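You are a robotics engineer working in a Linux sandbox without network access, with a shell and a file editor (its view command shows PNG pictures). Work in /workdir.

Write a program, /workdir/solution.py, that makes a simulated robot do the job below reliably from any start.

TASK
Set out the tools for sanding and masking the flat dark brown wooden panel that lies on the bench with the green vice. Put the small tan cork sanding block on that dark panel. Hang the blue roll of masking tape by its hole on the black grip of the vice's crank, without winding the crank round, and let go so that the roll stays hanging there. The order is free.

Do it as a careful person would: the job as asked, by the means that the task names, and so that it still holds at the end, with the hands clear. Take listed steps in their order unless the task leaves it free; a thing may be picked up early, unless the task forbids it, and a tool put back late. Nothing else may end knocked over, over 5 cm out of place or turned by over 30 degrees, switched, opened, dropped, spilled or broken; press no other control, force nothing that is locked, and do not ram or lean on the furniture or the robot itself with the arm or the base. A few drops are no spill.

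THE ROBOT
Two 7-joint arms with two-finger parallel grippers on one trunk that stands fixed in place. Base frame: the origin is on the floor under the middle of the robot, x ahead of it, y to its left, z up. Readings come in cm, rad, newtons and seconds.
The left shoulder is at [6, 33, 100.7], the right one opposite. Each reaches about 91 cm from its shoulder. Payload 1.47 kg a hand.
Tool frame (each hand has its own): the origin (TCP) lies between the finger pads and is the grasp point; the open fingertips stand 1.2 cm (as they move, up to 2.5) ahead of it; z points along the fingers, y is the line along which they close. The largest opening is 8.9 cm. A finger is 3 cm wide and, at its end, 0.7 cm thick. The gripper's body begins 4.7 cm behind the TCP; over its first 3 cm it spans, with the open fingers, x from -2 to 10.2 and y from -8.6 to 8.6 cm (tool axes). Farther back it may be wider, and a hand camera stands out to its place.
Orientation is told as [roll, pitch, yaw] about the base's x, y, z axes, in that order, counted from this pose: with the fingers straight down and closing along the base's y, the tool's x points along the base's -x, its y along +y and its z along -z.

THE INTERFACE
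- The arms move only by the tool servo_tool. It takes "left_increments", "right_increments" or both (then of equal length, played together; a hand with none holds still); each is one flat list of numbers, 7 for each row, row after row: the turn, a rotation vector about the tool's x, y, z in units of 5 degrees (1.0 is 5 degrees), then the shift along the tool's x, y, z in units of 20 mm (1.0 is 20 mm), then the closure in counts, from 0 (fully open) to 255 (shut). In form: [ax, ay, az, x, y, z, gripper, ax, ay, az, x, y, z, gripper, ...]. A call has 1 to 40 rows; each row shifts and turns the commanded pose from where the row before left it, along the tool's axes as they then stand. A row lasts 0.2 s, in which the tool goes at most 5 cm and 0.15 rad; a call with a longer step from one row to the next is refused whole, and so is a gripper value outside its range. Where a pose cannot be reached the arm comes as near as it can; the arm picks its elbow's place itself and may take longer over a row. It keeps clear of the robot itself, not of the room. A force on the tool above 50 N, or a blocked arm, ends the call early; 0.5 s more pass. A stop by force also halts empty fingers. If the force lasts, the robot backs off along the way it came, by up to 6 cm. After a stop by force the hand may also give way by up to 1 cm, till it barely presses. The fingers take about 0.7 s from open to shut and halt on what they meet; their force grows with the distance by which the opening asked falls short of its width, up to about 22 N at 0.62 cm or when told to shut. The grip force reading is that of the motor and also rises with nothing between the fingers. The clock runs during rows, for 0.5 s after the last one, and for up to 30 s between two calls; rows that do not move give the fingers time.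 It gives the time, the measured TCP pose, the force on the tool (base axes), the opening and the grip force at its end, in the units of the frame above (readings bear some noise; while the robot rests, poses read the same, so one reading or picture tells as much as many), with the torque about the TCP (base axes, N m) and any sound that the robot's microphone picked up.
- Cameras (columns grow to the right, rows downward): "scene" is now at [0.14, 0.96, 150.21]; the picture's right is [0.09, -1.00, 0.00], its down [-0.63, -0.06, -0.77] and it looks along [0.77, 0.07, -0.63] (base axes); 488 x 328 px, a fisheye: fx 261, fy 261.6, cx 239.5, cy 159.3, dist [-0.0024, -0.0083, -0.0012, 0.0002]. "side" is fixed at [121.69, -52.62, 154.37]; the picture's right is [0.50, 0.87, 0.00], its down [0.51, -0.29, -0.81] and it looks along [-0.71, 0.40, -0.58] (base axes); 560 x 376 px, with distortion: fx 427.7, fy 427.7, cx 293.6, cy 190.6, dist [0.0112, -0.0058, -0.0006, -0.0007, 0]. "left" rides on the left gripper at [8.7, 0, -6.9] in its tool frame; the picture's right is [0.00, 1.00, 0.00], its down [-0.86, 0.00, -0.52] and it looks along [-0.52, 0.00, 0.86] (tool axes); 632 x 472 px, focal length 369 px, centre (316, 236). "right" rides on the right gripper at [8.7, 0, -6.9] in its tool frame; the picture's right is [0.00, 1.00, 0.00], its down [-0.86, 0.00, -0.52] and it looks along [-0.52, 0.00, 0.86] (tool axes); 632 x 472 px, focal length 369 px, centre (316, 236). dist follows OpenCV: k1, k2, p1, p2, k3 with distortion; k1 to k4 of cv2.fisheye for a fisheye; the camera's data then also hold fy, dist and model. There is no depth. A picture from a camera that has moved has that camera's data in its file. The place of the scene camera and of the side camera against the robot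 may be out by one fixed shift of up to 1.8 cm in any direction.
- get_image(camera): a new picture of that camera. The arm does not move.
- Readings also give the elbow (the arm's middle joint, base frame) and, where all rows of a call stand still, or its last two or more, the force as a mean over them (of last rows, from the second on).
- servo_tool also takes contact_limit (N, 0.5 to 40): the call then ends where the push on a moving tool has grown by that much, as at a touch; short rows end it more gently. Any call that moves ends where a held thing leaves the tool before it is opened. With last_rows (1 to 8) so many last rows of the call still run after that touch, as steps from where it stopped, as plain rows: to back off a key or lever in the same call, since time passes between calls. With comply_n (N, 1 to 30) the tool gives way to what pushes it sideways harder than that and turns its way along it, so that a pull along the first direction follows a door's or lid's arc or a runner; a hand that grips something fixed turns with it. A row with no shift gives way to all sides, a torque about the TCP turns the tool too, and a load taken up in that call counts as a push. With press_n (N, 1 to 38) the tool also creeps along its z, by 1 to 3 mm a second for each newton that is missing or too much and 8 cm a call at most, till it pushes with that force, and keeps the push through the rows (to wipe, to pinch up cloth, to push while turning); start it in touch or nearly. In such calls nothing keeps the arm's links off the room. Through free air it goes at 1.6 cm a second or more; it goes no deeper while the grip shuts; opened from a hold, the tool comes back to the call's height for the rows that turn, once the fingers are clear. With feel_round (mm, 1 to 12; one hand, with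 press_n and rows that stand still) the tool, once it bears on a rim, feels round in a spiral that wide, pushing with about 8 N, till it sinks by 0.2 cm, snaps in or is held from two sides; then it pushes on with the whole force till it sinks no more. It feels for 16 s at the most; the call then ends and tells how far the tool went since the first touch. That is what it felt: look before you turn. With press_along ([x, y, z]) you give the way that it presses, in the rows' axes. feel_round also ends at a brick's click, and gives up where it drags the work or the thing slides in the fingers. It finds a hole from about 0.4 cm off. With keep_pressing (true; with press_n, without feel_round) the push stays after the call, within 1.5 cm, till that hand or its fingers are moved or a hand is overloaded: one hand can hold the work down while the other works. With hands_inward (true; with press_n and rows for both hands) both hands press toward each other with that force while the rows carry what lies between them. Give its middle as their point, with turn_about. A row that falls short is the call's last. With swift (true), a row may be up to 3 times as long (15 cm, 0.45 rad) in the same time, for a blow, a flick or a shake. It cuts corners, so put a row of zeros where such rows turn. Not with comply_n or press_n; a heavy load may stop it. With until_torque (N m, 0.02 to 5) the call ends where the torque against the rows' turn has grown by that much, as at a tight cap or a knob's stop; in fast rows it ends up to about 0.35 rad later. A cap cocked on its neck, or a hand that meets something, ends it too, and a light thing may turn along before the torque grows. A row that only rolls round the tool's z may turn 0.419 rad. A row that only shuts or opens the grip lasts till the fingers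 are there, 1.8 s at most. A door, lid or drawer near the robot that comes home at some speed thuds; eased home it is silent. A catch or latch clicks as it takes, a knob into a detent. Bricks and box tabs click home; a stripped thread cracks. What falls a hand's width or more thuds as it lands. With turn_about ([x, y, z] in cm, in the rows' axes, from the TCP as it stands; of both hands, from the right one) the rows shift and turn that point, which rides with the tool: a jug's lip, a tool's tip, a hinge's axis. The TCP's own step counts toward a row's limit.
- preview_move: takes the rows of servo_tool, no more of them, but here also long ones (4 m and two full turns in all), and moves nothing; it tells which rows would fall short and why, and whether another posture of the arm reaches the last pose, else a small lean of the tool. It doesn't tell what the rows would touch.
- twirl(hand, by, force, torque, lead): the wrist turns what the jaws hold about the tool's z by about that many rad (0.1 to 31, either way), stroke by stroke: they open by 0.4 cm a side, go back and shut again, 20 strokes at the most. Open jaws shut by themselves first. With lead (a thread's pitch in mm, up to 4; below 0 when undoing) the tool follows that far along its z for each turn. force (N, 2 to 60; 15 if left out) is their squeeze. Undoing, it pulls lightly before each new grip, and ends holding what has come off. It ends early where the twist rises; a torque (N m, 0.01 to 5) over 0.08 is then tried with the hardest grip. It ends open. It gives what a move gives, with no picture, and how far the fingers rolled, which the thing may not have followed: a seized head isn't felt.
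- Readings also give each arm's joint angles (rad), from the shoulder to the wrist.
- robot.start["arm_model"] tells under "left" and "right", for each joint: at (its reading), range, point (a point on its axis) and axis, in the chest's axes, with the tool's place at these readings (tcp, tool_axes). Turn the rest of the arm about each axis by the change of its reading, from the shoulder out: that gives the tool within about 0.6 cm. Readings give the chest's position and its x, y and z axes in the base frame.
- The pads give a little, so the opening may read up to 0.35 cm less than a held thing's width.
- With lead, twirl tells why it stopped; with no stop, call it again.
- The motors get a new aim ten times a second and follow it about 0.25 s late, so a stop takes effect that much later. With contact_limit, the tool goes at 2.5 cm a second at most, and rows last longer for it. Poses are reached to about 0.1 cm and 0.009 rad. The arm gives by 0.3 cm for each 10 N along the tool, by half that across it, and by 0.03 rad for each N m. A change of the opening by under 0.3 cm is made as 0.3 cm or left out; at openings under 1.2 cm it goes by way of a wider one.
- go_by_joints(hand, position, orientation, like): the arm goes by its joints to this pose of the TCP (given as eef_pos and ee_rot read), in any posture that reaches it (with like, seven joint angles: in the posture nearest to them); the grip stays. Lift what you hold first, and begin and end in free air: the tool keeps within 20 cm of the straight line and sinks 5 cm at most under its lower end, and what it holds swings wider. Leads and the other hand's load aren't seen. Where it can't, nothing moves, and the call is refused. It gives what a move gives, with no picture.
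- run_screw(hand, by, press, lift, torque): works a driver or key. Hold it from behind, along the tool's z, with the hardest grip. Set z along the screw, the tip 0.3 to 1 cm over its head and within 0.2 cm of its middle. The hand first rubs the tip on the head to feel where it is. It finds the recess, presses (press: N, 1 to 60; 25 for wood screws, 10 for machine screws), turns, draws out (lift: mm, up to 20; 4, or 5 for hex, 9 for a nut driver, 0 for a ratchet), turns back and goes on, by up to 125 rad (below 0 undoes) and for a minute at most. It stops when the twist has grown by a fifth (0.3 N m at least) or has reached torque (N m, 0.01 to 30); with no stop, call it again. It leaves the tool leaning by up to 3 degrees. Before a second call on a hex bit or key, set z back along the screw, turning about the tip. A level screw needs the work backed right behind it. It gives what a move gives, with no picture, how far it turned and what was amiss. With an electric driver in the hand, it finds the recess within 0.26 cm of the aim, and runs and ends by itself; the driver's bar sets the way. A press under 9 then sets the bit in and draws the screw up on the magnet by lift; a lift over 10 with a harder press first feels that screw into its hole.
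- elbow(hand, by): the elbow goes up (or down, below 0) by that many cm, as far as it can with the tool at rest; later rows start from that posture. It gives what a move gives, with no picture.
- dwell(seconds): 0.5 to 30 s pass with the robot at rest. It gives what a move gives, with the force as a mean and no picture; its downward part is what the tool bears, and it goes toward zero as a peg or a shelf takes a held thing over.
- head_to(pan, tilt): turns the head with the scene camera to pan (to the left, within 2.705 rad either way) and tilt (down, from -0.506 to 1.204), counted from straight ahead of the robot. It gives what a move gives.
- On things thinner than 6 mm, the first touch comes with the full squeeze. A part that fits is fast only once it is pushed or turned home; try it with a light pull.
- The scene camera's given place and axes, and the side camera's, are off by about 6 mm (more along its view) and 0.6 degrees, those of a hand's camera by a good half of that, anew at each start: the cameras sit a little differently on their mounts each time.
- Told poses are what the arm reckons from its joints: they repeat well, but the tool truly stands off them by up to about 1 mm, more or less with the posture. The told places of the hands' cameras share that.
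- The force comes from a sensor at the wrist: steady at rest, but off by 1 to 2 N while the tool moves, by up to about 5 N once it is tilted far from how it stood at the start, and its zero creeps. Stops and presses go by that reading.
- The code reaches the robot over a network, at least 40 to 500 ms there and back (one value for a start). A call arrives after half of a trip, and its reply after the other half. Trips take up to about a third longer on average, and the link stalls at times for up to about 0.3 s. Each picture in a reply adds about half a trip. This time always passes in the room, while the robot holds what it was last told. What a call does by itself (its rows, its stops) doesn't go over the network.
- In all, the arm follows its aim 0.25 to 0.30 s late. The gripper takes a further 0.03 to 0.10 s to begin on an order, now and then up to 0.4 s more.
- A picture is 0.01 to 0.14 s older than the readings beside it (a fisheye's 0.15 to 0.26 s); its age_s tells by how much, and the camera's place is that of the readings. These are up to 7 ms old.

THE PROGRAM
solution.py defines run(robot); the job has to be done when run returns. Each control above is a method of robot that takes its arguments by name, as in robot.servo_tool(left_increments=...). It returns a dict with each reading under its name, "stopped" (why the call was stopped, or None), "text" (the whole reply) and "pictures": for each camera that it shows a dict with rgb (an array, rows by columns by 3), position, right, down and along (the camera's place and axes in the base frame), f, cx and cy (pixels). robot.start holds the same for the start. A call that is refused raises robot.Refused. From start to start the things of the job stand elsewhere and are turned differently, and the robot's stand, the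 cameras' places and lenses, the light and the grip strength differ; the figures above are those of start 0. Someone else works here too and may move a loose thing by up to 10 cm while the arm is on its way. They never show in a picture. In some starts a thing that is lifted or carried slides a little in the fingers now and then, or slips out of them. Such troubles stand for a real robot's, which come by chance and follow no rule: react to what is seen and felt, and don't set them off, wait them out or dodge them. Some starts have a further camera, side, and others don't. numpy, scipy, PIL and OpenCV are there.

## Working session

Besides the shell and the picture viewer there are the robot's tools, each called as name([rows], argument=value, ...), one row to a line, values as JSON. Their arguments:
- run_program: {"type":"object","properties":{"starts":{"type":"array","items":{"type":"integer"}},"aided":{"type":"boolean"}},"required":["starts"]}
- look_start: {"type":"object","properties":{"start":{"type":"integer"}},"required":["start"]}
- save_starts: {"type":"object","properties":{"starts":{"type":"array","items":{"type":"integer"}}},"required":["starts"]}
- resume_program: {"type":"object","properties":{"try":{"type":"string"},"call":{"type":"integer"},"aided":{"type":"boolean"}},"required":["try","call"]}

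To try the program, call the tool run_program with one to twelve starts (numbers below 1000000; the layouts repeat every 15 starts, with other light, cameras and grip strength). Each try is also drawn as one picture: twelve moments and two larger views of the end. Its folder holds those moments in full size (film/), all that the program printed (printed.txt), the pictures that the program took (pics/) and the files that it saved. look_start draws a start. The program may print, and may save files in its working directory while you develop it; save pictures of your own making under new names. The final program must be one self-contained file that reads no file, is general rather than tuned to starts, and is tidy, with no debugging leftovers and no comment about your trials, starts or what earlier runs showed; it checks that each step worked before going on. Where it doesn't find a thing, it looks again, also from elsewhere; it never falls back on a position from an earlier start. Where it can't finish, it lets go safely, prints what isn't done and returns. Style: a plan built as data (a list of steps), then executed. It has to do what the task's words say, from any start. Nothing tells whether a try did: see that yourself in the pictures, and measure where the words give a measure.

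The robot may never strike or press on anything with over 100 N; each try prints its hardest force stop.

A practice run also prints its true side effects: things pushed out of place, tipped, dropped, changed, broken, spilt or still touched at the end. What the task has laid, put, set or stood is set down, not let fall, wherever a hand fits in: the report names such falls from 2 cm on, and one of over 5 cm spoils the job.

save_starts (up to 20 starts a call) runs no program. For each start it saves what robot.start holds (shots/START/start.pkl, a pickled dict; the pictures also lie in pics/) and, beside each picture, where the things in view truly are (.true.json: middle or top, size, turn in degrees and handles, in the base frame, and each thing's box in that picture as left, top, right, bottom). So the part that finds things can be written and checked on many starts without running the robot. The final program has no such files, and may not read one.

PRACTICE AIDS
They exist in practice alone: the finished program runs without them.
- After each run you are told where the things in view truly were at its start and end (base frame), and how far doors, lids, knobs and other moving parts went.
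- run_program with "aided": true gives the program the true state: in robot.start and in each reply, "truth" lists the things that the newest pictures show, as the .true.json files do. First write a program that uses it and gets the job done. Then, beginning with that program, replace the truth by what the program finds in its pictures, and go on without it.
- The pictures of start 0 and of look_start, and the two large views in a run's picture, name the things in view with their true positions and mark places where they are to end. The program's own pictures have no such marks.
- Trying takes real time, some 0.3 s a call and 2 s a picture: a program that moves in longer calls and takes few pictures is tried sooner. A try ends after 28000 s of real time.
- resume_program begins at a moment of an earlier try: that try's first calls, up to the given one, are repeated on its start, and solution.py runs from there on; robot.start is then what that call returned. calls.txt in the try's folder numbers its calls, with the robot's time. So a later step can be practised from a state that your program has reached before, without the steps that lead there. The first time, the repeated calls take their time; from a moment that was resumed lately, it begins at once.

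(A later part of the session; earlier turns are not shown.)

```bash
        points, normals = self.outline(shape, pose)
        scale = self.focal / np.linalg.norm(pose.p - self.camera.p)
        reach, width = int(span * scale) + 2, int(np.clip(0.3 * scale, 2, 6))
        steps = np.arange(-reach - width, reach + width) + 0.5
        pixels = self.project(pose.points(points))[:, None] + steps[:, None] * normals[:, None]
        colour, clear = (np.cumsum(np.pad(self.read(name, pixels), ((0, 0), (1, 0))), 1) / width
                         for name in (shape.colour, "clear"))
        clear = clear[:, 2 * width:] - clear[:, :-2 * width] > 1.98
        drop = (2 * colour[:, width:-width] - colour[:, :-2 * width] - colour[:, 2 * width:]) * clear
        offsets = np.arange(-reach, reach + 1)
        best = np.argmax(drop * (1 - 0.3 * np.abs(offsets) / reach), 1)
        return points, normals / scale, offsets[best] / scale, drop[np.arange(len(best)), best], clear[:, reach]


def fit_outline(view, shape, guess, slack, spans=(1.5, 1.0, 0.6, 0.4, 0.3)):
    """Lays the shape's outline on the borders in the view, looking for them within ever smaller spans.

    slack tells how far the guess may be out: three shifts along and three turns about the shape's own axes.
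    """
    slack, change = np.asarray(slack, float), np.zeros(6)

    def posed(by):
        return guess.times(Pose(by[:3] * slack[:3], turn(by[3:] * slack[3:])))

    def across(by):
        return np.sum(view.project(posed(by).points(points)) * normals, 1)

    for span in spans:
        points, normals, offset, sharpness, in_sight = view.edges(shape, posed(change), span)
        target = across(change) + offset
        for _ in range(3):
            now = across(change)
            slope = np.column_stack([across(change + 1e-3 * e) - now for e in np.eye(6)]) / 1e-3
            weight = ramp(sharpness, 0.2, 0.6) / (1 + ((target - now) / (0.4 * span)) ** 2) / 0.3 ** 2
            change = change + np.linalg.solve(slope.T @ (slope * weight[:, None]) + np.eye(6),
                                              slope.T @ (weight * (target - now)) - change)
    agrees = in_sight & (sharpness > 0.3) & (np.abs(target - across(change)) < 0.3)
    return Fit(posed(change), agrees.sum() / max(in_sight.sum(), 1), in_sight.mean())


def best_matches(view, grid, z, pattern, half, yaws, count=3):
    """Searches the level plane z for a pattern: a list of (map, region, weight) for places x, y in its own frame."""
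    spots = grid.points(z)
    clear = view.sample("clear", spots)
    local = Grid([0, 0], np.ceil(half / grid.cell) * grid.cell + 1e-6, grid.cell).xy
    layers, scores = {}, []
    for yaw in yaws:
        score = 0
        for name, region, weight in pattern(local @ heading(yaw)[:2], local @ heading(yaw + np.pi / 2)[:2]):
            if name not in layers:
                layers[name] = view.sample(name, spots) * clear + 0.3 * (1 - clear)
            score = score + cv2.filter2D(layers[name], -1, np.float32(region * weight / region.sum()))
        scores.append(score)
    top, which = np.max(scores, 0), np.argmax(scores, 0)
    matches = []
    for _ in range(count):
        cell = np.unravel_index(np.argmax(top), top.shape)
        matches.append((top[cell], level(spots[cell], yaws[which[cell]])))
        top[np.linalg.norm(grid.xy - grid.xy[cell], axis=-1) < 4] = -1
    return matches


def slab_pattern(name, size):
    def pattern(x, y):
        out = np.maximum(np.abs(x) - size[0] / 2, np.abs(y) - size[1] / 2)
        border = (out > 0.4) & (out < 2.0)
        return [(name, out < -0.2, 1.0), (name, border, -1.0), ("black", border, -0.3)]
    return pattern


def roll_pattern(x, y):
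    r = np.hypot(x, y)
    return [("blue", (r > ROLL_CORE + 0.2) & (r < ROLL_RADIUS - 0.2), 1.0),
            ("blue", r < ROLL_HOLE - 0.5, -0.6), ("blue", (r > ROLL_RADIUS + 1) & (r < ROLL_RADIUS + 2.5), -0.6)]


def crank_pattern(x, y):
    """The black grip with the green jaws behind it."""
    def box(first, last, half_width):
        return (x > first) & (x < last) & (np.abs(y) < half_width)

    grip = box(-GRIP_LENGTH / 2, GRIP_LENGTH / 2, GRIP_RADIUS)
    return [("black", grip, 0.5), ("black", box(-5.5, 2.5, 3) & ~grip, -0.4),
            ("green", box(7.5, 10, 5), 0.3), ("green", box(18.5, 21, 4), 0.2), ("green", box(-8, 0, 8) & ~grip, -0.3)]


Lying = namedtuple("Lying", "pattern half height yaws")
LYING = {
    "panel": Lying(slab_pattern("walnut", PANEL_SIZE), 18, PANEL_SIZE[2], np.arange(30) * np.pi / 30),
    "block": Lying(slab_pattern("cork", BLOCK_SIZE), 9, BLOCK_SIZE[2], np.arange(18) * np.pi / 18),
    "roll": Lying(roll_pattern, 8, ROLL_WIDTH, [0.0]),
}


def find_lying(view, name, near, within, floor=BENCH_Z):
    """The pose of a thing that lies flat at the height floor, or None."""
    pattern, half, height, yaws = LYING[name]
    grid = Grid(near, within + half, 0.4 if within < 30 else 0.6)
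    best, merit = None, 1.1
    for score, top in best_matches(view, grid, floor + height, pattern, half, yaws):
        if score > 0.35:
            fit = fit_outline(view, SHAPES[name], top.raised(-height / 2), [2, 2, 0, 0, 0, 0.2 * (len(yaws) > 1)])
            if fit.seen > 0.45 and fit.support > 0.55 and score + fit.support > merit:
                best, merit = fit.pose, score + fit.support
    return best


def find_vice(view):
    """Roughly where the grip is, judging by the largest green thing in view, or None."""
    grid = Grid(view.camera.p, 60, 1.0)
    green = cv2.GaussianBlur(view.sample("green", grid.points(BENCH_Z + GRIP_HEIGHT / 2)), (0, 0), 5)
    cell = np.unravel_index(np.argmax(green), green.shape)
    if green[cell] < 0.3:
        return None
    yaw = yaw_of(grid.xy[cell])
    return level(at_height(grid.xy[cell], BENCH_Z + GRIP_HEIGHT) - VICE_MIDDLE[0] * heading(yaw), yaw)


def find_grip(view, rough):
    """The pose of the crank's grip, with x towards the vice, or None."""
    yaws = rough.yaw + np.radians(np.arange(-60, 61, 4))
    fits = [fit_outline(view, SHAPES["grip"], pose, [1, 1, 0, 0, 0, 0.1], (0.8, 0.6, 0.4, 0.3))
            for score, pose in best_matches(view, Grid(rough.p, 40, 0.4), rough.p[2], crank_pattern, 22, yaws)
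            if score > 0.45]
    return next((fit.pose for fit in fits if fit.seen > 0.6 and fit.support > 0.5), None)
E
cat > p2_arm.py <<'E'


# ---------------------------------------------------------------- moving

class Arm:
    """One arm with its gripper and its camera."""

    def __init__(self, robot, side):
        self.robot, self.side, self.reading = robot, side, robot.start
        chest = Pose(np.array(robot.start["chest position"]), np.array(robot.start["chest axes"]).T)
        self.shoulder = chest.points(robot.start["arm_model"][side]["point"][1])
        self.outward = 1 if side == "left" else -1
        self.closure = 0.0
        self.bench_tone = None
        self.camera_errors = []

    @property
    def pose(self):
        axes = Rotation.from_euler("xyz", self.reading[self.side + "_ee_rot"]).as_matrix() @ STRAIGHT_DOWN
        return Pose(np.array(self.reading[self.side + "_eef_pos"]), axes)

    @property
    def opening(self):
        return self.reading[self.side + "_width"]

    @property
    def rest(self):
        """A pose high up and out of the other arm's way."""
        yaw = 0.55 * self.outward
        return Pose(at_height(self.shoulder + 36 * heading(yaw), BENCH_Z + 40), leaning(yaw, 0.3))

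    def bearing(self, place):
        return yaw_of(place - self.shoulder)

    def wrist(self, places, fingers):
        """The wrist's middle for places of the TCP and directions of the fingers."""
        back = places - WRIST_BACK * fingers
        inward = self.shoulder - back
        inward = inward - np.sum(inward * fingers, -1, keepdims=True) * fingers
        return back + WRIST_OFFSET * inward / np.linalg.norm(inward, axis=-1, keepdims=True)

    def stretch(self, hand):
        return np.linalg.norm(self.wrist(hand.p, hand.R[..., 2]) - self.shoulder, axis=-1)

    def within_reach(self, hand):
        """The pose, drawn level towards the shoulder as far as need be."""
        places = hand.p - np.arange(0, 30, 0.25)[:, None] * heading(self.bearing(hand.p))
        return Pose(places[np.argmax(self.stretch(Pose(places, hand.R)) <= REACH)], hand.R)

    def viewpoint(self, target, distance, yaw=None, lean=0.65):
        """The pose nearest to this lean from which the camera looks at the target."""
        for lean in np.arange(lean, 1.3, 0.05):
            axes = leaning(self.bearing(target) if yaw is None else yaw, lean)
            hand = Pose(target - axes @ (distance * CAMERA_ALONG + CAMERA_PLACE), axes)
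            if self.stretch(hand) < REACH - 2:
                break
        return self.within_reach(hand)

    def rows(self, path, speed):
        """Rows for servo_tool that ease along a path of poses."""
        path = [self.pose, *path]
        gaps = np.array([a.gap(b) for a, b in zip(path, path[1:])])
        way = np.r_[0, np.cumsum(np.max(gaps / [3.0, 0.1], 1) + 1e-6)]
        time = np.linspace(0, 1, min(int(1.4 * way[-1] / speed) + 2, 40) + 1)
        marks = np.interp((0.3 * time + 0.7 * time ** 2 * (3 - 2 * time)) * way[-1], way, np.arange(len(path)))
        legs = np.minimum(marks.astype(int), len(path) - 2)
        stops = [path[leg].towards(path[leg + 1], mark - leg) for leg, mark in zip(legs, marks)]
        steps = [a.inverse().times(b) for a, b in zip(stops, stops[1:])]
        return [float(x) for step in steps for x in (*np.degrees(turn_of(step.R)) / 5, *step.p / 2, self.closure)]

    def servo(self, rows, **options):
        self.reading = self.robot.servo_tool(**{self.side + "_increments": rows}, **options)

    def move(self, *path, speed=1.0, touch=None):
        """Moves through these poses.  With touch (N) it tells whether a contact ended the move."""
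        self.servo(self.rows(path, speed), **({"contact_limit": touch} if touch else {}))
        if self.reading["stopped"]:
            if touch and "force" in self.reading["stopped"]:
                return True
            raise Trouble(self.reading["stopped"])
        distance, angle = self.pose.gap(path[-1])
        if distance > 0.8 or angle > 0.06:
            raise Trouble(f"the {self.side} arm fell short of its aim")
        return False

    def swing(self, hand):
        """Goes by the joints to a pose in free air, with the elbow up.  Tells whether the robot found a way."""
        posture = [-self.outward * self.bearing(hand.p), 0.0, 0.0, 1.5, 0.0, 1.0, 0.0]
        orientation = Rotation.from_matrix(hand.R @ STRAIGHT_DOWN).as_euler("xyz")
        try:
            self.reading = self.robot.go_by_joints(hand=self.side, position=hand.p.tolist(),
                                                   orientation=orientation.tolist(), like=[float(q) for q in posture])
        except self.robot.Refused:
            return False
        if self.reading["stopped"]:
            raise Trouble(self.reading["stopped"])
        return True

    def grip(self, opening):
        """Drives the fingers to this opening and returns the one that they reach."""
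        self.closure = float(np.interp(opening, [0, 1.89, 3.68, 5.4, 7.2, OPEN], [255, 200, 150, 100, 50, 0]))
        self.servo([0.0] * 6 + [self.closure])
        return self.opening

    def look(self):
        """A new view.  Where the open fingers show well, they tell how the camera truly sits on the hand."""
        view = View(self.robot.get_image(camera=self.side)["pictures"][self.side], self.bench_tone)
        self.bench_tone, hand = view.bench_tone, self.pose
        if self.opening > OPEN - 0.1:
            fit = fit_outline(view, OPEN_FINGERS, hand, [0.5, 0.5, 0.5, 0, 0, 0], (1.0, 0.6, 0.3, 0.15, 0.1))
            if fit.support > 0.72:
                self.camera_errors.append(hand.local(fit.pose.p))
        if self.camera_errors:
            view.camera = Pose(view.camera.p - hand.R @ np.median(self.camera_errors, 0), view.camera.R)
        view.maps["clear"][view.covered_by(finger_parts(self.opening), hand, 10 if self.camera_errors else 20)] = 0
        return view


class BenchMap:
    """How high the things on the bench stand, judged by their colour and their width as seen from above."""

    KINDS = [("other", 4.5, 1.5), ("dark", 18.0, 8.5), ("bright", 7.5, 8.5)]
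    UNSEEN = 7.6

    def __init__(self):
        self.grid = Grid([45, -25], 90, 0.5)
        self.heights = np.full(self.grid.size, self.UNSEEN)

    def add(self, view, things):
        """Enters what the view shows beside these known things.  An upright thing shows at its foot and at its top."""
        clear, known = view.maps["clear"] > 0.5, np.zeros(view.size, bool)
        for name, pose in things.items():
            if name == "grip":
                clear &= ~view.covered_by(VICE.hulls, pose, 4)
            else:
                known |= view.covered_by(SHAPES[name].hulls, pose, 5)
        feet, heights = self.grid.points(BENCH_Z), np.zeros(self.grid.size)
        for colour, height, width in self.KINDS:
            free = ((view.maps[colour] < 0.5) | known) & clear
            taken = np.uint8(np.maximum(view.sample(free, feet), view.sample(free, feet + height * UP)) < 0.5)
            for operation, size in ((cv2.MORPH_OPEN, 1.0), (cv2.MORPH_CLOSE, 2.0), (cv2.MORPH_OPEN, width)):
                kernel = np.ones((int(size / self.grid.cell) | 1,) * 2, np.uint8)
                taken = cv2.morphologyEx(taken, operation, kernel)
            heights[taken > 0] = height
        steep = np.linalg.norm(self.grid.xy - view.camera.p[:2], axis=-1) < view.camera.p[2] - BENCH_Z
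        seen = steep & (cv2.erode(view.sample(clear, feet), np.ones((5, 5), np.uint8)) > 0.99)
        self.heights[seen] = heights[seen]

    def obstacles(self, things, floor):
        """All that stands higher than floor, with these known things."""
        heights = self.heights.copy()
        if "grip" in things:
            heights[things["grip"].local(self.grid.points(BENCH_Z))[..., 0] < BENCH_EDGE] = 0
        for name, pose in things.items():
            for hull in (VICE if name == "grip" else SHAPES[name]).hulls:
                points = pose.points(hull)
                heights[convex_mask(self.grid.size, [self.grid.index(points)[:, ::-1]])] = points[:, 2].max() - BENCH_Z
        return Obstacles(self.grid, BENCH_Z + heights, floor)


class Obstacles:
    """Upright obstacles: for each of their tops, a map of the level distance (below 0 inside)."""

    def __init__(self, grid, tops, floor):
        self.grid, self.layers = grid, []
        for top in np.unique(tops[tops > floor + 0.1]):
            outside, inside = (cv2.distanceTransform(np.uint8(mask), cv2.DIST_L2, 5)
                               for mask in (tops != top, tops == top))
            self.layers.append((top, (outside - inside - 0.5 * np.sign(outside - inside)) * grid.cell))

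    def distance(self, points):
        row, column = np.moveaxis(np.clip(np.rint(self.grid.index(points)), 0, self.grid.size[0] - 1).astype(int), -1, 0)
        nearest = np.full(row.shape, 99.0)
        for top, beside in self.layers:
            a, b = beside[row, column], points[..., 2] - top
            nearest = np.minimum(nearest, np.hypot(np.maximum(a, 0), np.maximum(b, 0)) + np.minimum(np.maximum(a, b), 0))
        return nearest

    def room(self, arm, hands, body):
        """For stacked poses of the hand: the least gap that these balls and the forearm leave."""
        points = hands.p[:, None] + body[:, :3] @ np.swapaxes(hands.R, 1, 2)
        wrist = arm.wrist(hands.p, hands.R[..., 2])[:, None]
        forearm = wrist + np.array([[0], [0.15], [0.3]]) * (arm.shoulder + 15 * UP - wrist)
        return np.minimum((self.distance(points) - body[:, 3]).min(1), self.distance(forearm).min(1) - 5.5)


def stacked(poses):
    return Pose(np.array([pose.p for pose in poses]), np.array([pose.R for pose in poses]))


def route(arm, goal, body, obstacles, gap=2.0):
    """The lowest path to the goal that keeps this gap; the hand turns by way of facing away from the shoulder."""
    start, shares, lifts = arm.pose, np.linspace(0, 1, 15), np.arange(0, 24, 1.5)
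    (yaw0, lean0), (yaw1, lean1) = yaw_and_lean(start.R), yaw_and_lean(goal.R)
    bearing = arm.bearing((start.p + goal.p) / 2)
    yaw0, yaw1 = (bearing + wrap(arm.bearing(p) - bearing) + wrap(yaw - arm.bearing(p))
                  for yaw, p in ((yaw0, start.p), (yaw1, goal.p)))
    across = np.cross(UP, goal.p - start.p)
    options = []
    for bow in (0, 0.2, -0.2, 0.4, -0.4):
        line = [Pose(start.p + s * (goal.p - start.p) + bow * np.sin(np.pi * s) * across,
                     leaning(yaw0 + s * (yaw1 - yaw0), lean0 + s * (lean1 - lean0))) for s in shares]
        hands = stacked([arm.within_reach(hand.raised(lift)) for hand in line for lift in lifts])
        fits = (obstacles.room(arm, hands, body) > gap).reshape(len(line), -1)
        need = np.where(fits.any(1), lifts[fits.argmax(1)], lifts[-1])
        need = np.maximum.reduce([need, np.r_[need[1:], 0], np.r_[0, need[:-1]]])
        need = np.minimum(np.maximum.accumulate(need), np.maximum.accumulate(need[::-1])[::-1])
        path = [arm.within_reach(hand.raised(lift)) for hand, lift in zip(line, need)]
        options.append((need.mean() + 4 * abs(bow), path))
    return [*min(options, key=lambda option: option[0])[1], goal]
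E
cat > p3_job.py <<'E'


# ---------------------------------------------------------------- choosing grasps and places

Grasp = namedtuple("Grasp", "cost hand opening hold")
Handling = namedtuple("Handling", "grasps width release")


def hand_at(pinch, yaw, lean, lowest, width):
    """The hand whose pads, shut to this width, hold the point pinch and reach down to the height lowest."""
    axes = leaning(yaw, lean)
    height = lowest + fingertip(width) * np.cos(lean) + 1.5 * abs(np.sin(lean))
    return Pose(at_height(pinch - 0.8 * axes[:, 2], height), axes)


def block_grasps(block):
    """Across the block's width: from either end, off its middle, slanted to it, leaning, or by its upper part."""
    foot, width = block.p[2] - BLOCK_SIZE[2] / 2, BLOCK_SIZE[1]
    fits = [(OPEN, 0), (OPEN, -0.14), (OPEN, 0.14), (OPEN, -0.28), (OPEN, 0.28), (7.4, 0)]
    for end, (opening, slant), offset, lean, high in product(
            (block.yaw, block.yaw + np.pi), fits, (0, -1.5, 1.5, -3, 3, 4), np.arange(8) * 0.135, (0, 1.3)):
        pinch = block.p - offset * heading(end)
        hand = hand_at(pinch, end + slant, lean, foot + 0.5 + high, width)
        held = level(pinch + offset * heading(end + slant), end + slant)
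        cost = 2 * lean + 0.15 * offset ** 2 + 8 * abs(slant) + 0.8 * (OPEN - opening) + 2.5 * high
        yield Grasp(cost, hand, opening, hand.inverse().times(held))


def roll_grasps(roll):
    """By the roll's wall, with the hole to the left of the fingers."""
    foot, wall = roll.p[2] - ROLL_WIDTH / 2, (ROLL_RADIUS + ROLL_HOLE) / 2
    for yaw, opening, lean in product(np.arange(36) * np.pi / 18, (4.6, 3.4), np.arange(8) * 0.13):
        hand = hand_at(roll.p - wall * heading(yaw + np.pi / 2), yaw, lean, foot + 0.3, 2.0)
        yield Grasp(6 * lean + (4.6 - opening), hand, opening, hand.inverse().times(level(roll.p, yaw)))


HANDLING = {"block": Handling(block_grasps, BLOCK_SIZE[1], OPEN), "roll": Handling(roll_grasps, 1.95, 4.0)}


def strain(arm, hands, body, obstacles, blocked):
    """What speaks against each of these poses of the hand: little room, a long reach, a twisted wrist, a past block."""
    hands = stacked(hands)
    stretch = arm.stretch(hands)
    twist = np.abs(wrap(yaw_of(hands.R[:, :, 1].T) + np.pi / 2 - yaw_of((hands.p - arm.shoulder).T)))
    cost = np.where((stretch <= REACH) & (twist < 2.5), 0.6 * twist + 0.5 * np.maximum(stretch - REACH + 2, 0), np.inf)
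    usable = np.isfinite(cost)
    room = obstacles.room(arm, Pose(hands.p[usable], hands.R[usable]), body)
    cost[usable] += 2 * np.maximum(1.8 - room, 0) + 8 * np.maximum(0.3 - room, 0)
    for hand in blocked:
        apart = np.linalg.norm(hands.p - hand.p, axis=1) + 5 * np.linalg.norm(hands.R - hand.R, axis=(1, 2))
        cost += 10 * ramp(apart, 5.0, 0.0)
    return cost


def panel_margin(panel, block):
    """How far the block's outline stays inside the panel's."""
    return np.min(PANEL_SIZE[:2] / 2 - np.abs(panel.local(block.points(corners(BLOCK_SIZE)))[:, :2]))


def panel_spots(panel):
    """Poses of the block on the panel, each with a cost."""
    height = (PANEL_SIZE[2] + BLOCK_SIZE[2]) / 2
    for x, y, yaw in product((0, -2.5, 2.5, -5, 5), (0, -1.5, 1.5, -3, 3), np.arange(24) * np.pi / 12):
        spot = panel.times(level([x, y, height], yaw))
        margin = panel_margin(panel, spot)
        if margin > 0.9:
            yield 0.3 * np.hypot(x, y) + 1.5 * max(2.0 - margin, 0), spot


def roll_tilt(hold):
    """The turn about the closing line between the held roll's axis and the fingers."""
    return np.arctan2(hold.R[0, 2], -hold.R[2, 2])


# ---------------------------------------------------------------- the job

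class Job:
    """What the robot knows of the bench, and what it holds."""

    FREE_AIR = BENCH_Z + 26
    DETOUR = 14.0

    def __init__(self, robot):
        self.robot = robot
        self.right, self.left = Arm(robot, "right"), Arm(robot, "left")
        self.arm = self.right
        self.map = BenchMap()
        self.things = {}
        self.rough_grip = None
        self.held, self.hold = None, None
        self.hanging = False
        self.blocked = []
        eye = robot.start["pictures"]["scene"]
        gaze = np.array(eye["position"]) + 100 * np.array(eye["along"])
        self.ahead = self.right.bearing(gaze) - 0.2

    # Getting about.

    def obstacles(self, floor, without=None):
        return self.map.obstacles({name: pose for name, pose in self.things.items() if name != without}, floor)

    def travel(self, goal, speed=1.0):
        body = hand_balls(self.arm.opening)
        if self.held:
            body = np.vstack([body, balls(self.hold.points(SHAPES[self.held].hulls[0]))])
        self.arm.move(*route(self.arm, goal, body, self.obstacles(-np.inf)), speed=speed)

    def fly(self, goal):
        """Takes the empty hand to a pose above the bench; in free air the arm also regains its easy posture."""
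        high = goal.p[2] > self.FREE_AIR
        if not (high and self.arm.pose.p[2] > self.FREE_AIR and self.arm.swing(goal)):
            self.travel(goal)
            if high:
                self.arm.swing(goal)

    def park(self, arm):
        self.arm = arm
        if arm.pose.p[2] < self.FREE_AIR + 6:
            self.travel(arm.within_reach(Pose(at_height(arm.pose.p, self.FREE_AIR + 8), arm.pose.R)))
        self.fly(arm.rest)

    def use(self, arm):
        if arm is not self.arm:
            self.park(self.arm)
            self.arm = arm

    # Looking.

    def floor_under(self, thing):
        """The height on which a thing at this place lies: the bench, the panel, or its edge."""
        if "panel" not in self.things:
            return BENCH_Z
        outside = np.max(np.abs(self.things["panel"].local(thing.p)[:2]) - PANEL_SIZE[:2] / 2)
        return BENCH_Z + PANEL_SIZE[2] * (1.0 if outside < 0 else 0.5 if outside < 2.5 else 0.0)

    def find(self, view, name, near, within):
        pose = find_lying(view, name, near, within)
        if pose is not None and name != "panel" and self.floor_under(pose) > BENCH_Z:
            pose = find_lying(view, name, pose.p, 4, self.floor_under(pose))
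        return pose

    def survey(self, target, distance, lean=0.65):
        """Looks at a place from above, brings the map up to date and returns the names of the things seen."""
        self.fly(self.arm.viewpoint(at_height(target, BENCH_Z), distance, lean=lean))
        if self.arm.opening < OPEN - 0.1:
            self.arm.grip(OPEN)
        view, seen = self.arm.look(), []
        for name in LYING:
            pose = None if name == "roll" and self.hanging else self.find(view, name, target, 45)
            if pose is not None:
                self.things[name] = pose
                seen.append(name)
        if self.rough_grip is None:
            self.rough_grip = find_vice(view)
        self.map.add(view, self.things)
        return seen

    def search(self, words, found):
        """Sweeps the right hand's camera over all that the arm can reach until found() holds."""
        for swing, radius in [(0, 70), (-0.55, 70), (0.45, 70), (-1.1, 70), (0.2, 50), (-0.4, 50), (0.1, 90), (-0.4, 90)]:
            if found():
                return
            self.use(self.right)
            self.survey(self.right.shoulder + radius * heading(self.ahead + swing), 54, 0.8)
        if not found():
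            raise Trouble(f"the {words} is nowhere to be seen")

    def measure_hold(self):
        """Finds how the held thing now lies in the fingers."""
        if abs(self.arm.opening - HANDLING[self.held].width) > 0.6:
            raise Trouble(f"the {self.held} does not lie square in the fingers")
        hand = self.arm.pose
        fit = fit_outline(self.arm.look(), SHAPES[self.held], hand.times(self.hold), [1.5, 0.2, 0.8, 0, 0.15, 0],
                          (2.5, 1.5, 1.0, 0.6, 0.4, 0.3))
        if fit.support < 0.5:
            raise Trouble(f"the {self.held} does not show where the fingers should have it")
        self.hold = hand.inverse().times(fit.pose)

    # Choosing.

    def best_place(self, arm, name, hold, spots, obstacles):
        """The cost and the hand's pose for the best of these spots."""
        hands = [spot.times(hold.inverse()) for _, spot in spots]
        body = np.vstack([hand_balls(HANDLING[name].width, HANDLING[name].release),
                          balls(hold.points(SHAPES[name].hulls[0]))])
        costs = np.array([cost for cost, _ in spots]) + strain(arm, hands, body, obstacles, self.blocked)
        return costs.min(), hands[costs.argmin()]

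    def best_grasp(self, name):
        """The arm and the grasp that serve best for taking the thing and for what is to be done with it."""
        thing, handling = self.things[name], HANDLING[name]
        grasps = list(handling.grasps(thing))
        obstacles = self.obstacles(self.floor_under(thing), without=name)
        options = []
        for arm, opening in product((self.right, self.left), {grasp.opening for grasp in grasps}):
            some = [grasp for grasp in grasps if grasp.opening == opening]
            costs = strain(arm, [g.hand for g in some], hand_balls(opening, handling.width), obstacles, self.blocked)
            options += [(cost + grasp.cost + 3 * (arm is self.left), arm, grasp) for cost, grasp in zip(costs, some)]
        spots = list(panel_spots(self.things["panel"])) if name == "block" else None
        above_panel = self.obstacles(BENCH_Z + PANEL_SIZE[2], without=name)
        best, least, later = None, np.inf, {}
        for cost, arm, grasp in sorted(options, key=lambda option: option[0]):
            if cost >= least:
                break
            key = (arm.side, *grasp.hold.p.round(1))
            if key not in later and name == "block":
                later[key] = min(self.best_place(arm, name, grasp.hold, spots, above_panel)[0], self.DETOUR)
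            elif key not in later:
                later[key] = 0 if self.can_hang(arm, grasp.hold) else self.DETOUR
            if cost + later[key] < least:
                best, least = (arm, grasp), cost + later[key]
        if best is None:
            raise Trouble(f"the {name} lies out of reach")
        return best

    def can_hang(self, arm, hold):
        return arm is self.right and abs(roll_tilt(hold)) < 0.33

    def hand_at_grip(self, along, below):
        """The hand that holds the roll upright, its middle so far along and below the middle of the grip."""
        grip = self.things["grip"]
        axes = leaning(grip.yaw, np.pi / 2 + np.clip(roll_tilt(self.hold), -0.3, 0.15))
        return Pose(grip.points([along, 0, -below]) - axes @ self.hold.p, axes)

    # Putting down.

    def set_down(self, spots, floor):
        """Carries the held thing to the best of these spots, lowers it till it touches, and lets go."""
        arm, name = self.arm, self.held
        obstacles = self.obstacles(floor)
        cost, hand = self.best_place(arm, name, self.hold, spots, obstacles)
        if cost > self.DETOUR + 4:
            raise Trouble(f"this hold leaves no way to put the {name} there")
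        spot = hand.times(self.hold)
        self.travel(arm.within_reach(hand.raised(2.5)))
        self.measure_hold()
        hand = arm.within_reach(spot.times(self.hold.inverse()))
        arm.move(hand.raised(1.5), hand, hand.raised(BENCH_Z - floor - 1.0), touch=4.0)
        if arm.pose.p[2] > hand.p[2] + 1.0:
            self.blocked.append(hand)
            raise Trouble(f"something is in the way under the {name}")
        self.let_go()

    def let_go(self):
        name = self.held
        self.things[name] = self.arm.pose.times(self.hold)
        self.held = None
        if self.arm.grip(HANDLING[name].release) < HANDLING[name].width + 0.8:
            raise Trouble("the fingers do not open")

    def bench_spots(self):
        """Free poses of the held thing on the bench; they cost least close by and where the right arm works well."""
        here, obstacles = self.arm.pose.p, self.obstacles(BENCH_Z)
        places = Grid(here, 45, 3.0).points(BENCH_Z + LYING[self.held].height / 2).reshape(-1, 3)
        room = obstacles.distance(places)
        if "grip" in self.things:
            room = np.minimum(room, self.things["grip"].local(places)[:, 0] - BENCH_EDGE - 1)
        return [(0.04 * np.linalg.norm(place - here) + 0.3 * max(np.linalg.norm(place - self.right.shoulder) - 66, 0)
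                 + 0.3 * max(9 - gap, 0) + abs(np.sin(twist)), level(place, self.right.bearing(place) + twist))
                for place, gap in zip(places, room) if gap > 5.5 for twist in np.arange(12) * np.pi / 6]

    def recover(self):
        """Leaves the hand empty and above the things; what it still holds is set down on the bench."""
        arm = self.arm
        for _ in range(3):
            try:
                if self.held and arm.grip(0) < 0.8:
                    self.things[self.held], self.held = level(arm.pose.times(self.hold).p, 0), None
                if self.held:
                    self.set_down(self.bench_spots(), BENCH_Z)
                if arm.pose.p[2] < BENCH_Z + 15:
                    arm.move(arm.within_reach(arm.pose.raised(8)))
                return
            except (Trouble, self.robot.Refused) as trouble:
                print(f"While making safe: {trouble}")


# ---------------------------------------------------------------- the steps

def make_room(job):
    """Takes both arms up, and the left one out of the way."""
    job.park(job.left)
    job.park(job.right)


def measure_grip(job):
    """Finds the vice, and then its crank's grip from close by."""
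    job.search("vice", lambda: job.rough_grip is not None)
    job.use(job.right)
    guess = job.rough_grip
    for distance, aside, lean in [(34, 0, 0.85), (27, 0, 0.9), (30, 0.4, 0.7), (27, 0, 0.9), (30, -0.3, 0.95)]:
        job.fly(job.arm.viewpoint(guess.points([4, 0, 0]), distance, guess.yaw + aside, lean))
        grip = find_grip(job.arm.look(), guess)
        if grip is not None:
            distance, angle = grip.gap(guess)
            if guess is not job.rough_grip and distance < 1.2 and angle < 0.1:
                job.things["grip"] = grip
                return
            guess = grip
    job.rough_grip = None
    raise Trouble("the crank's grip is not to be made out")


def locate(job, name):
    """Looks at a thing from above, where it was last seen or else wherever it shows."""
    for _ in range(3):
        job.search(name, lambda: name in job.things)
        last = job.things.pop(name)
        if name in job.survey(last.p, 42) and np.linalg.norm(job.things[name].p - last.p) < 12:
            return
    raise Trouble(f"the {name} does not show from close by")


def pick_up(job, name):
    """Comes down on the thing, checking on the way that it still lies there, grips it and lifts it a little."""
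    arm, grasp = job.best_grasp(name)
    if arm is not job.arm:
        job.use(arm)
        locate(job, name)
        return pick_up(job, name) if job.best_grasp(name)[0] is arm else None
    thing, hand = job.things[name], grasp.hand
    arm.grip(grasp.opening)
    for go, height in ((job.travel, 10.0), (arm.move, 3.8)):
        go(arm.within_reach(hand.raised(height)))
        seen = job.find(arm.look(), name, thing.p, 12)
        if seen is None:
            raise Trouble(f"the {name} is no longer there")
        seen = job.things[name] = level(seen.p, thing.yaw + wrap(seen.yaw - thing.yaw, np.pi))
        distance, angle = seen.gap(thing)
        if distance > 1.2 or angle > 0.1:
            raise Trouble(f"the {name} has moved")
        thing, hand = seen, seen.times(thing.inverse()).times(hand)
    if arm.move(hand.raised(1.5), hand, touch=4.0):
        if arm.pose.p[2] > hand.p[2] + 0.8:
            job.blocked.append(hand)
            raise Trouble(f"the hand met something on its way down to the {name}")
        arm.move(arm.pose.raised(0.3))
    if abs(arm.grip(0) - HANDLING[name].width) > 0.6:
        arm.grip(grasp.opening)
        raise Trouble(f"the fingers missed the {name}")
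    job.held, job.hold = name, arm.pose.inverse().times(hand).times(grasp.hold)
    del job.things[name]
    arm.move(arm.within_reach(arm.pose.raised(2.5)), speed=0.5)
    job.measure_hold()


def lay_on_panel(job):
    job.set_down(list(panel_spots(job.things["panel"])), BENCH_Z + PANEL_SIZE[2])


def check_on_panel(job):
    locate(job, "block")
    if panel_margin(job.things["panel"], job.things["block"]) < 0.3:
        raise Trouble("the block does not lie wholly on the panel")


def hang_on_grip(job):
    """Passes the roll's hole over the grip, lowers the roll till the grip bears it, lets go and draws back."""
    arm, before, on = job.arm, -GRIP_LENGTH / 2 - 4.0, 0.5
    slack, resting = 0.6, ROLL_HOLE - GRIP_RADIUS
    if not job.can_hang(arm, job.hold):
        raise Trouble("this hold does not serve for hanging the roll")
    job.travel(job.hand_at_grip(before, slack), speed=0.8)
    job.measure_hold()
    arm.move(job.hand_at_grip(before, slack))
    try:
        if arm.move(job.hand_at_grip(on, slack), touch=4.0):
            raise Trouble("the roll met something before it was on the grip")
        job.measure_hold()
        touched = arm.move(job.hand_at_grip(on, resting + 1.0), speed=0.1, touch=2.0)
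        if not touched or abs(arm.pose.p[2] - job.hand_at_grip(on, resting).p[2]) > 0.9:
            raise Trouble("the grip does not bear the roll where it should")
        job.let_go()
        job.hanging = True
    finally:
        back = -9.0 * job.things["grip"].R[:, 0]
        hand = job.hand_at_grip(on, slack) if job.held else arm.pose
        arm.move(hand, Pose(hand.p + back, hand.R), touch=6.0)


def check_hanging(job):
    """Looks for the roll round the grip, from where the hand is and then from above."""
    grip = job.things["grip"]
    expected = Pose(grip.points([0, 0, GRIP_RADIUS - ROLL_HOLE]), leaning(grip.yaw, np.pi / 2))
    job.robot.dwell(seconds=1.5)
    for viewpoint in (None, job.arm.viewpoint(grip.p, 26, grip.yaw, 1.1)):
        if viewpoint is not None:
            job.travel(viewpoint)
        fit = fit_outline(job.arm.look(), SHAPES["roll"], expected, [0.5, 0.5, 2, 0.15, 0.15, 0], (2.5, 1.5, 0.8, 0.4))
        off = np.abs(expected.local(fit.pose.p))
        if fit.seen > 0.4 and fit.support > 0.55 and max(off[:2]) < 1.2 and off[2] < GRIP_LENGTH / 2 - 0.5:
            job.things["roll"] = fit.pose
            return
    job.hanging = False
    raise Trouble("the roll does not hang on the grip")


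def clear_hands(job):
    job.park(job.arm)


# ---------------------------------------------------------------- the plan

Goal = namedtuple("Goal", "words tries")
Step = namedtuple("Step", "goal action arguments", defaults=[()])

READY = Goal("get ready and find the vice", 2)
BLOCK_ON_PANEL = Goal("put the cork block on the dark panel", 9)
ROLL_ON_GRIP = Goal("hang the roll of tape on the crank's grip", 9)
HANDS_CLEAR = Goal("take the hands clear", 2)

PLAN = [
    Step(READY, make_room),
    Step(READY, measure_grip),
    Step(BLOCK_ON_PANEL, locate, ["panel"]),
    Step(BLOCK_ON_PANEL, locate, ["block"]),
    Step(BLOCK_ON_PANEL, pick_up, ["block"]),
    Step(BLOCK_ON_PANEL, lay_on_panel),
    Step(BLOCK_ON_PANEL, check_on_panel),
    Step(ROLL_ON_GRIP, locate, ["roll"]),
    Step(ROLL_ON_GRIP, pick_up, ["roll"]),
    Step(ROLL_ON_GRIP, hang_on_grip),
    Step(ROLL_ON_GRIP, check_hanging),
    Step(HANDS_CLEAR, clear_hands),
]


def pursue(job, goal, steps):
    """Takes a goal's steps in turn; where one fails, makes safe and begins them again.  Tells whether all worked."""
    for _ in range(goal.tries):
        try:
            for step in steps:
                step.action(job, *step.arguments)
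            return True
        except (Trouble, job.robot.Refused) as trouble:
            print(f"While trying to {goal.words}: {trouble}")
            job.recover()
    return False


def run(robot):
    job = Job(robot)
    for goal, steps in groupby(PLAN, key=lambda step: step.goal):
        print(("Done: " if pursue(job, goal, list(steps)) else "NOT DONE: ") + goal.words)
E
cat > p9_debug.py <<'E'


# ======== development harness
import pickle as _pk, builtins as _b, io as _io, time as _time, traceback as _tb
np.set_printoptions(precision=2, suppress=True, linewidth=200)
_LOG, _OUT, _TAG = [], _io.StringIO(), ['']
def _say(*a): _b.print(*a, file=_OUT)
def print(*a): _b.print(*a); _say('>>>', *a)
def _state(s):
    r, h = s.reading, s.side
    return f"t={r['clock']} {h[0]} p={s.pose.p} yl={np.array(yaw_and_lean(s.pose.R))} q={np.array(r[h+'_joint angles'])} F={r[h+'_ft_force']} w={s.opening} {(r['stopped'] or '')[:90]} {r.get('sound','') or ''}"
def _wrap(cls, name, show):
    f = getattr(cls, name)
    def g(s, *a, **k):
        out = None
        try:
            out = f(s, *a, **k); return out
        finally:
            try: show(s, out, *a, **k)
            except Exception as e: _say('dbg', repr(e))
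    setattr(cls, name, g)
_wrap(Arm, 'move', lambda s, o, *p, **k: _say('  move', _state(s), 'err', s.pose.p - p[-1].p, 'top', round(max(q.p[2] for q in p), 1)))
_wrap(Arm, 'swing', lambda s, o, p: _say('  swing', o, _state(s)))
_wrap(Arm, 'grip', lambda s, o, w: _say('  grip', w, o))
_wrap(Job, 'measure_hold', lambda s, o: _say('  hold', s.hold.p, 'tilt', round(roll_tilt(s.hold), 2)))
_wrap(Job, 'survey', lambda s, o, *a, **k: _say('  survey', o, {n: (p.p, round(np.degrees(p.yaw))) for n, p in s.things.items()}))
_wrap(Job, 'best_grasp', lambda s, o, n: (_say('  grasp', o[0].side, round(o[1].cost, 1), o[1].hand.p, np.array(yaw_and_lean(o[1].hand.R)), o[1].opening, o[1].hold.p),
      _LOG.append(dict(tag='map', heights=np.float16(s.map.heights), things={k: tuple(v) for k, v in s.things.items()}, hand=tuple(o[1].hand), opening=o[1].opening))))
_fit = fit_outline
def fit_outline(view, shape, guess, slack, *a):
    f = _fit(view, shape, guess, slack, *a)
    if shape is not OPEN_FINGERS: _say('      fit', shape.colour, f.pose.p, round(np.degrees(f.pose.yaw)), 'sup %.2f seen %.2f' % f[1:])
    return f
class _Robot:
    def __init__(s, robot): s._r = robot
    def __getattr__(s, n): return getattr(s._r, n)
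    def get_image(s, camera):
        r = s._r.get_image(camera=camera); pic = dict(r['pictures'][camera]); pic['rgb'] = cv2.imencode('.png', pic['rgb'])[1]
        T = r.get('truth') or []; T = T['things'] if isinstance(T, dict) else T
        _say('    look', len(_LOG), [(t['name'][:4], t['centre'], t['yaw'], t['tilt']) for t in T if t['name'] in ('cork sanding block', 'masking tape', 'walnut top panel')])
        _LOG.append(dict(tag=f'{len(_LOG)} {_TAG[0]}', pic=pic, side=camera, truth={t['name']: t for t in T}, reading={k: v for k, v in r.items() if k.startswith(camera + '_')}))
        return r
def _traced(action):
    def g(job, *a):
        _TAG[0] = action.__name__ + ' ' + ' '.join(a); _say('==', _TAG[0], round(_time.process_time(), 1)); return action(job, *a)
    return g
PLAN = [s._replace(action=_traced(s.action)) for s in PLAN]
_run = run
def run(robot):
    try: _run(_Robot(robot))
    except BaseException: _say(_tb.format_exc()); raise
    finally: _pk.dump(_LOG, open('log.pkl', 'wb')); open('out.txt', 'w').write(_OUT.getvalue().replace('array', '').replace('np.float64', ''))
E
cat > mk.sh <<'E'
cd /workdir; cat p0_head.py p1_vision.py p2_arm.py p3_job.py > core.py
if [ "$1" = final ]; then cp core.py solution.py; else cat core.py p9_debug.py > solution.py; fi
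python -c "import solution" && wc -l core.py
E
sh mk.sh
```

```text
1048 core.py
```

run_program(starts=[2], aided=true)

```text
start 2: the program ran to its end; ended at 169 s after 83 calls; force stops 0; side effects: none; picture: runs/008_start2/film.png
truly, at the start (base frame, cm): cork sanding block middle [87.4, -14.3, 89.7], turned -67.0 degrees; walnut top panel middle [80.2, -37.7, 88.9], turned 87.0 degrees; masking tape middle [65.8, -13.9, 89.2], turned 20.0 degrees; bench vice crank middle [49.9, 10.0, 97.3], turned to 0.0 degrees (shut 0.0, open 2400.0); bench vice jaw middle [57.8, 10.0, 95.4], slid to 0.0 (shut 0.0, open 6.0); wooden dowel middle [58.5, -38.6, 88.7], turned -90.0 degrees; parts bin middle [62.5, -39.3, 91.6], turned -90.0 degrees; wooden dowel middle [62.0, -39.7, 88.7], turned -90.0 degrees
truly, at the end (base frame, cm): cork sanding block middle [80.0, -37.9, 91.5], turned -154.0 degrees; walnut top panel middle [80.2, -37.7, 88.9], turned 87.0 degrees; masking tape middle [48.5, 10.0, 97.3], turned 88.0 degrees; brass spike middle [58.5, -49.7, 89.5], turned -90.0 degrees
truly, parts that move: bench vice crank turns from 0 (shut) to 2400 (open) degrees: 0 at the start, 0 to 0 on the way, 0 at the end; bench vice jaw slides from 0 (shut) to 60 (open) mm: 0 at the start, 0 to 0 on the way, 0 at the end; first woofer screw slides from 0 (shut) to 14 (open) mm: 0 at the start, 0 to 0 on the way, 0 at the end; second woofer screw slides from 0 (shut) to 14 (open) mm: 0 at the start, 0 to 0 on the way, 0 at the end; fourth woofer screw slides from 0 (shut) to 14 (open) mm: 0 at the start, 0 to 0 on the way, 0 at the end
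Done: get ready and find the vice
Done: put the cork block on the dark panel
While trying to hang the roll of tape on the crank's grip: the grip does not bear the roll where it should
Done: hang the roll of tape on the crank's grip
Done: take the hands clear
```

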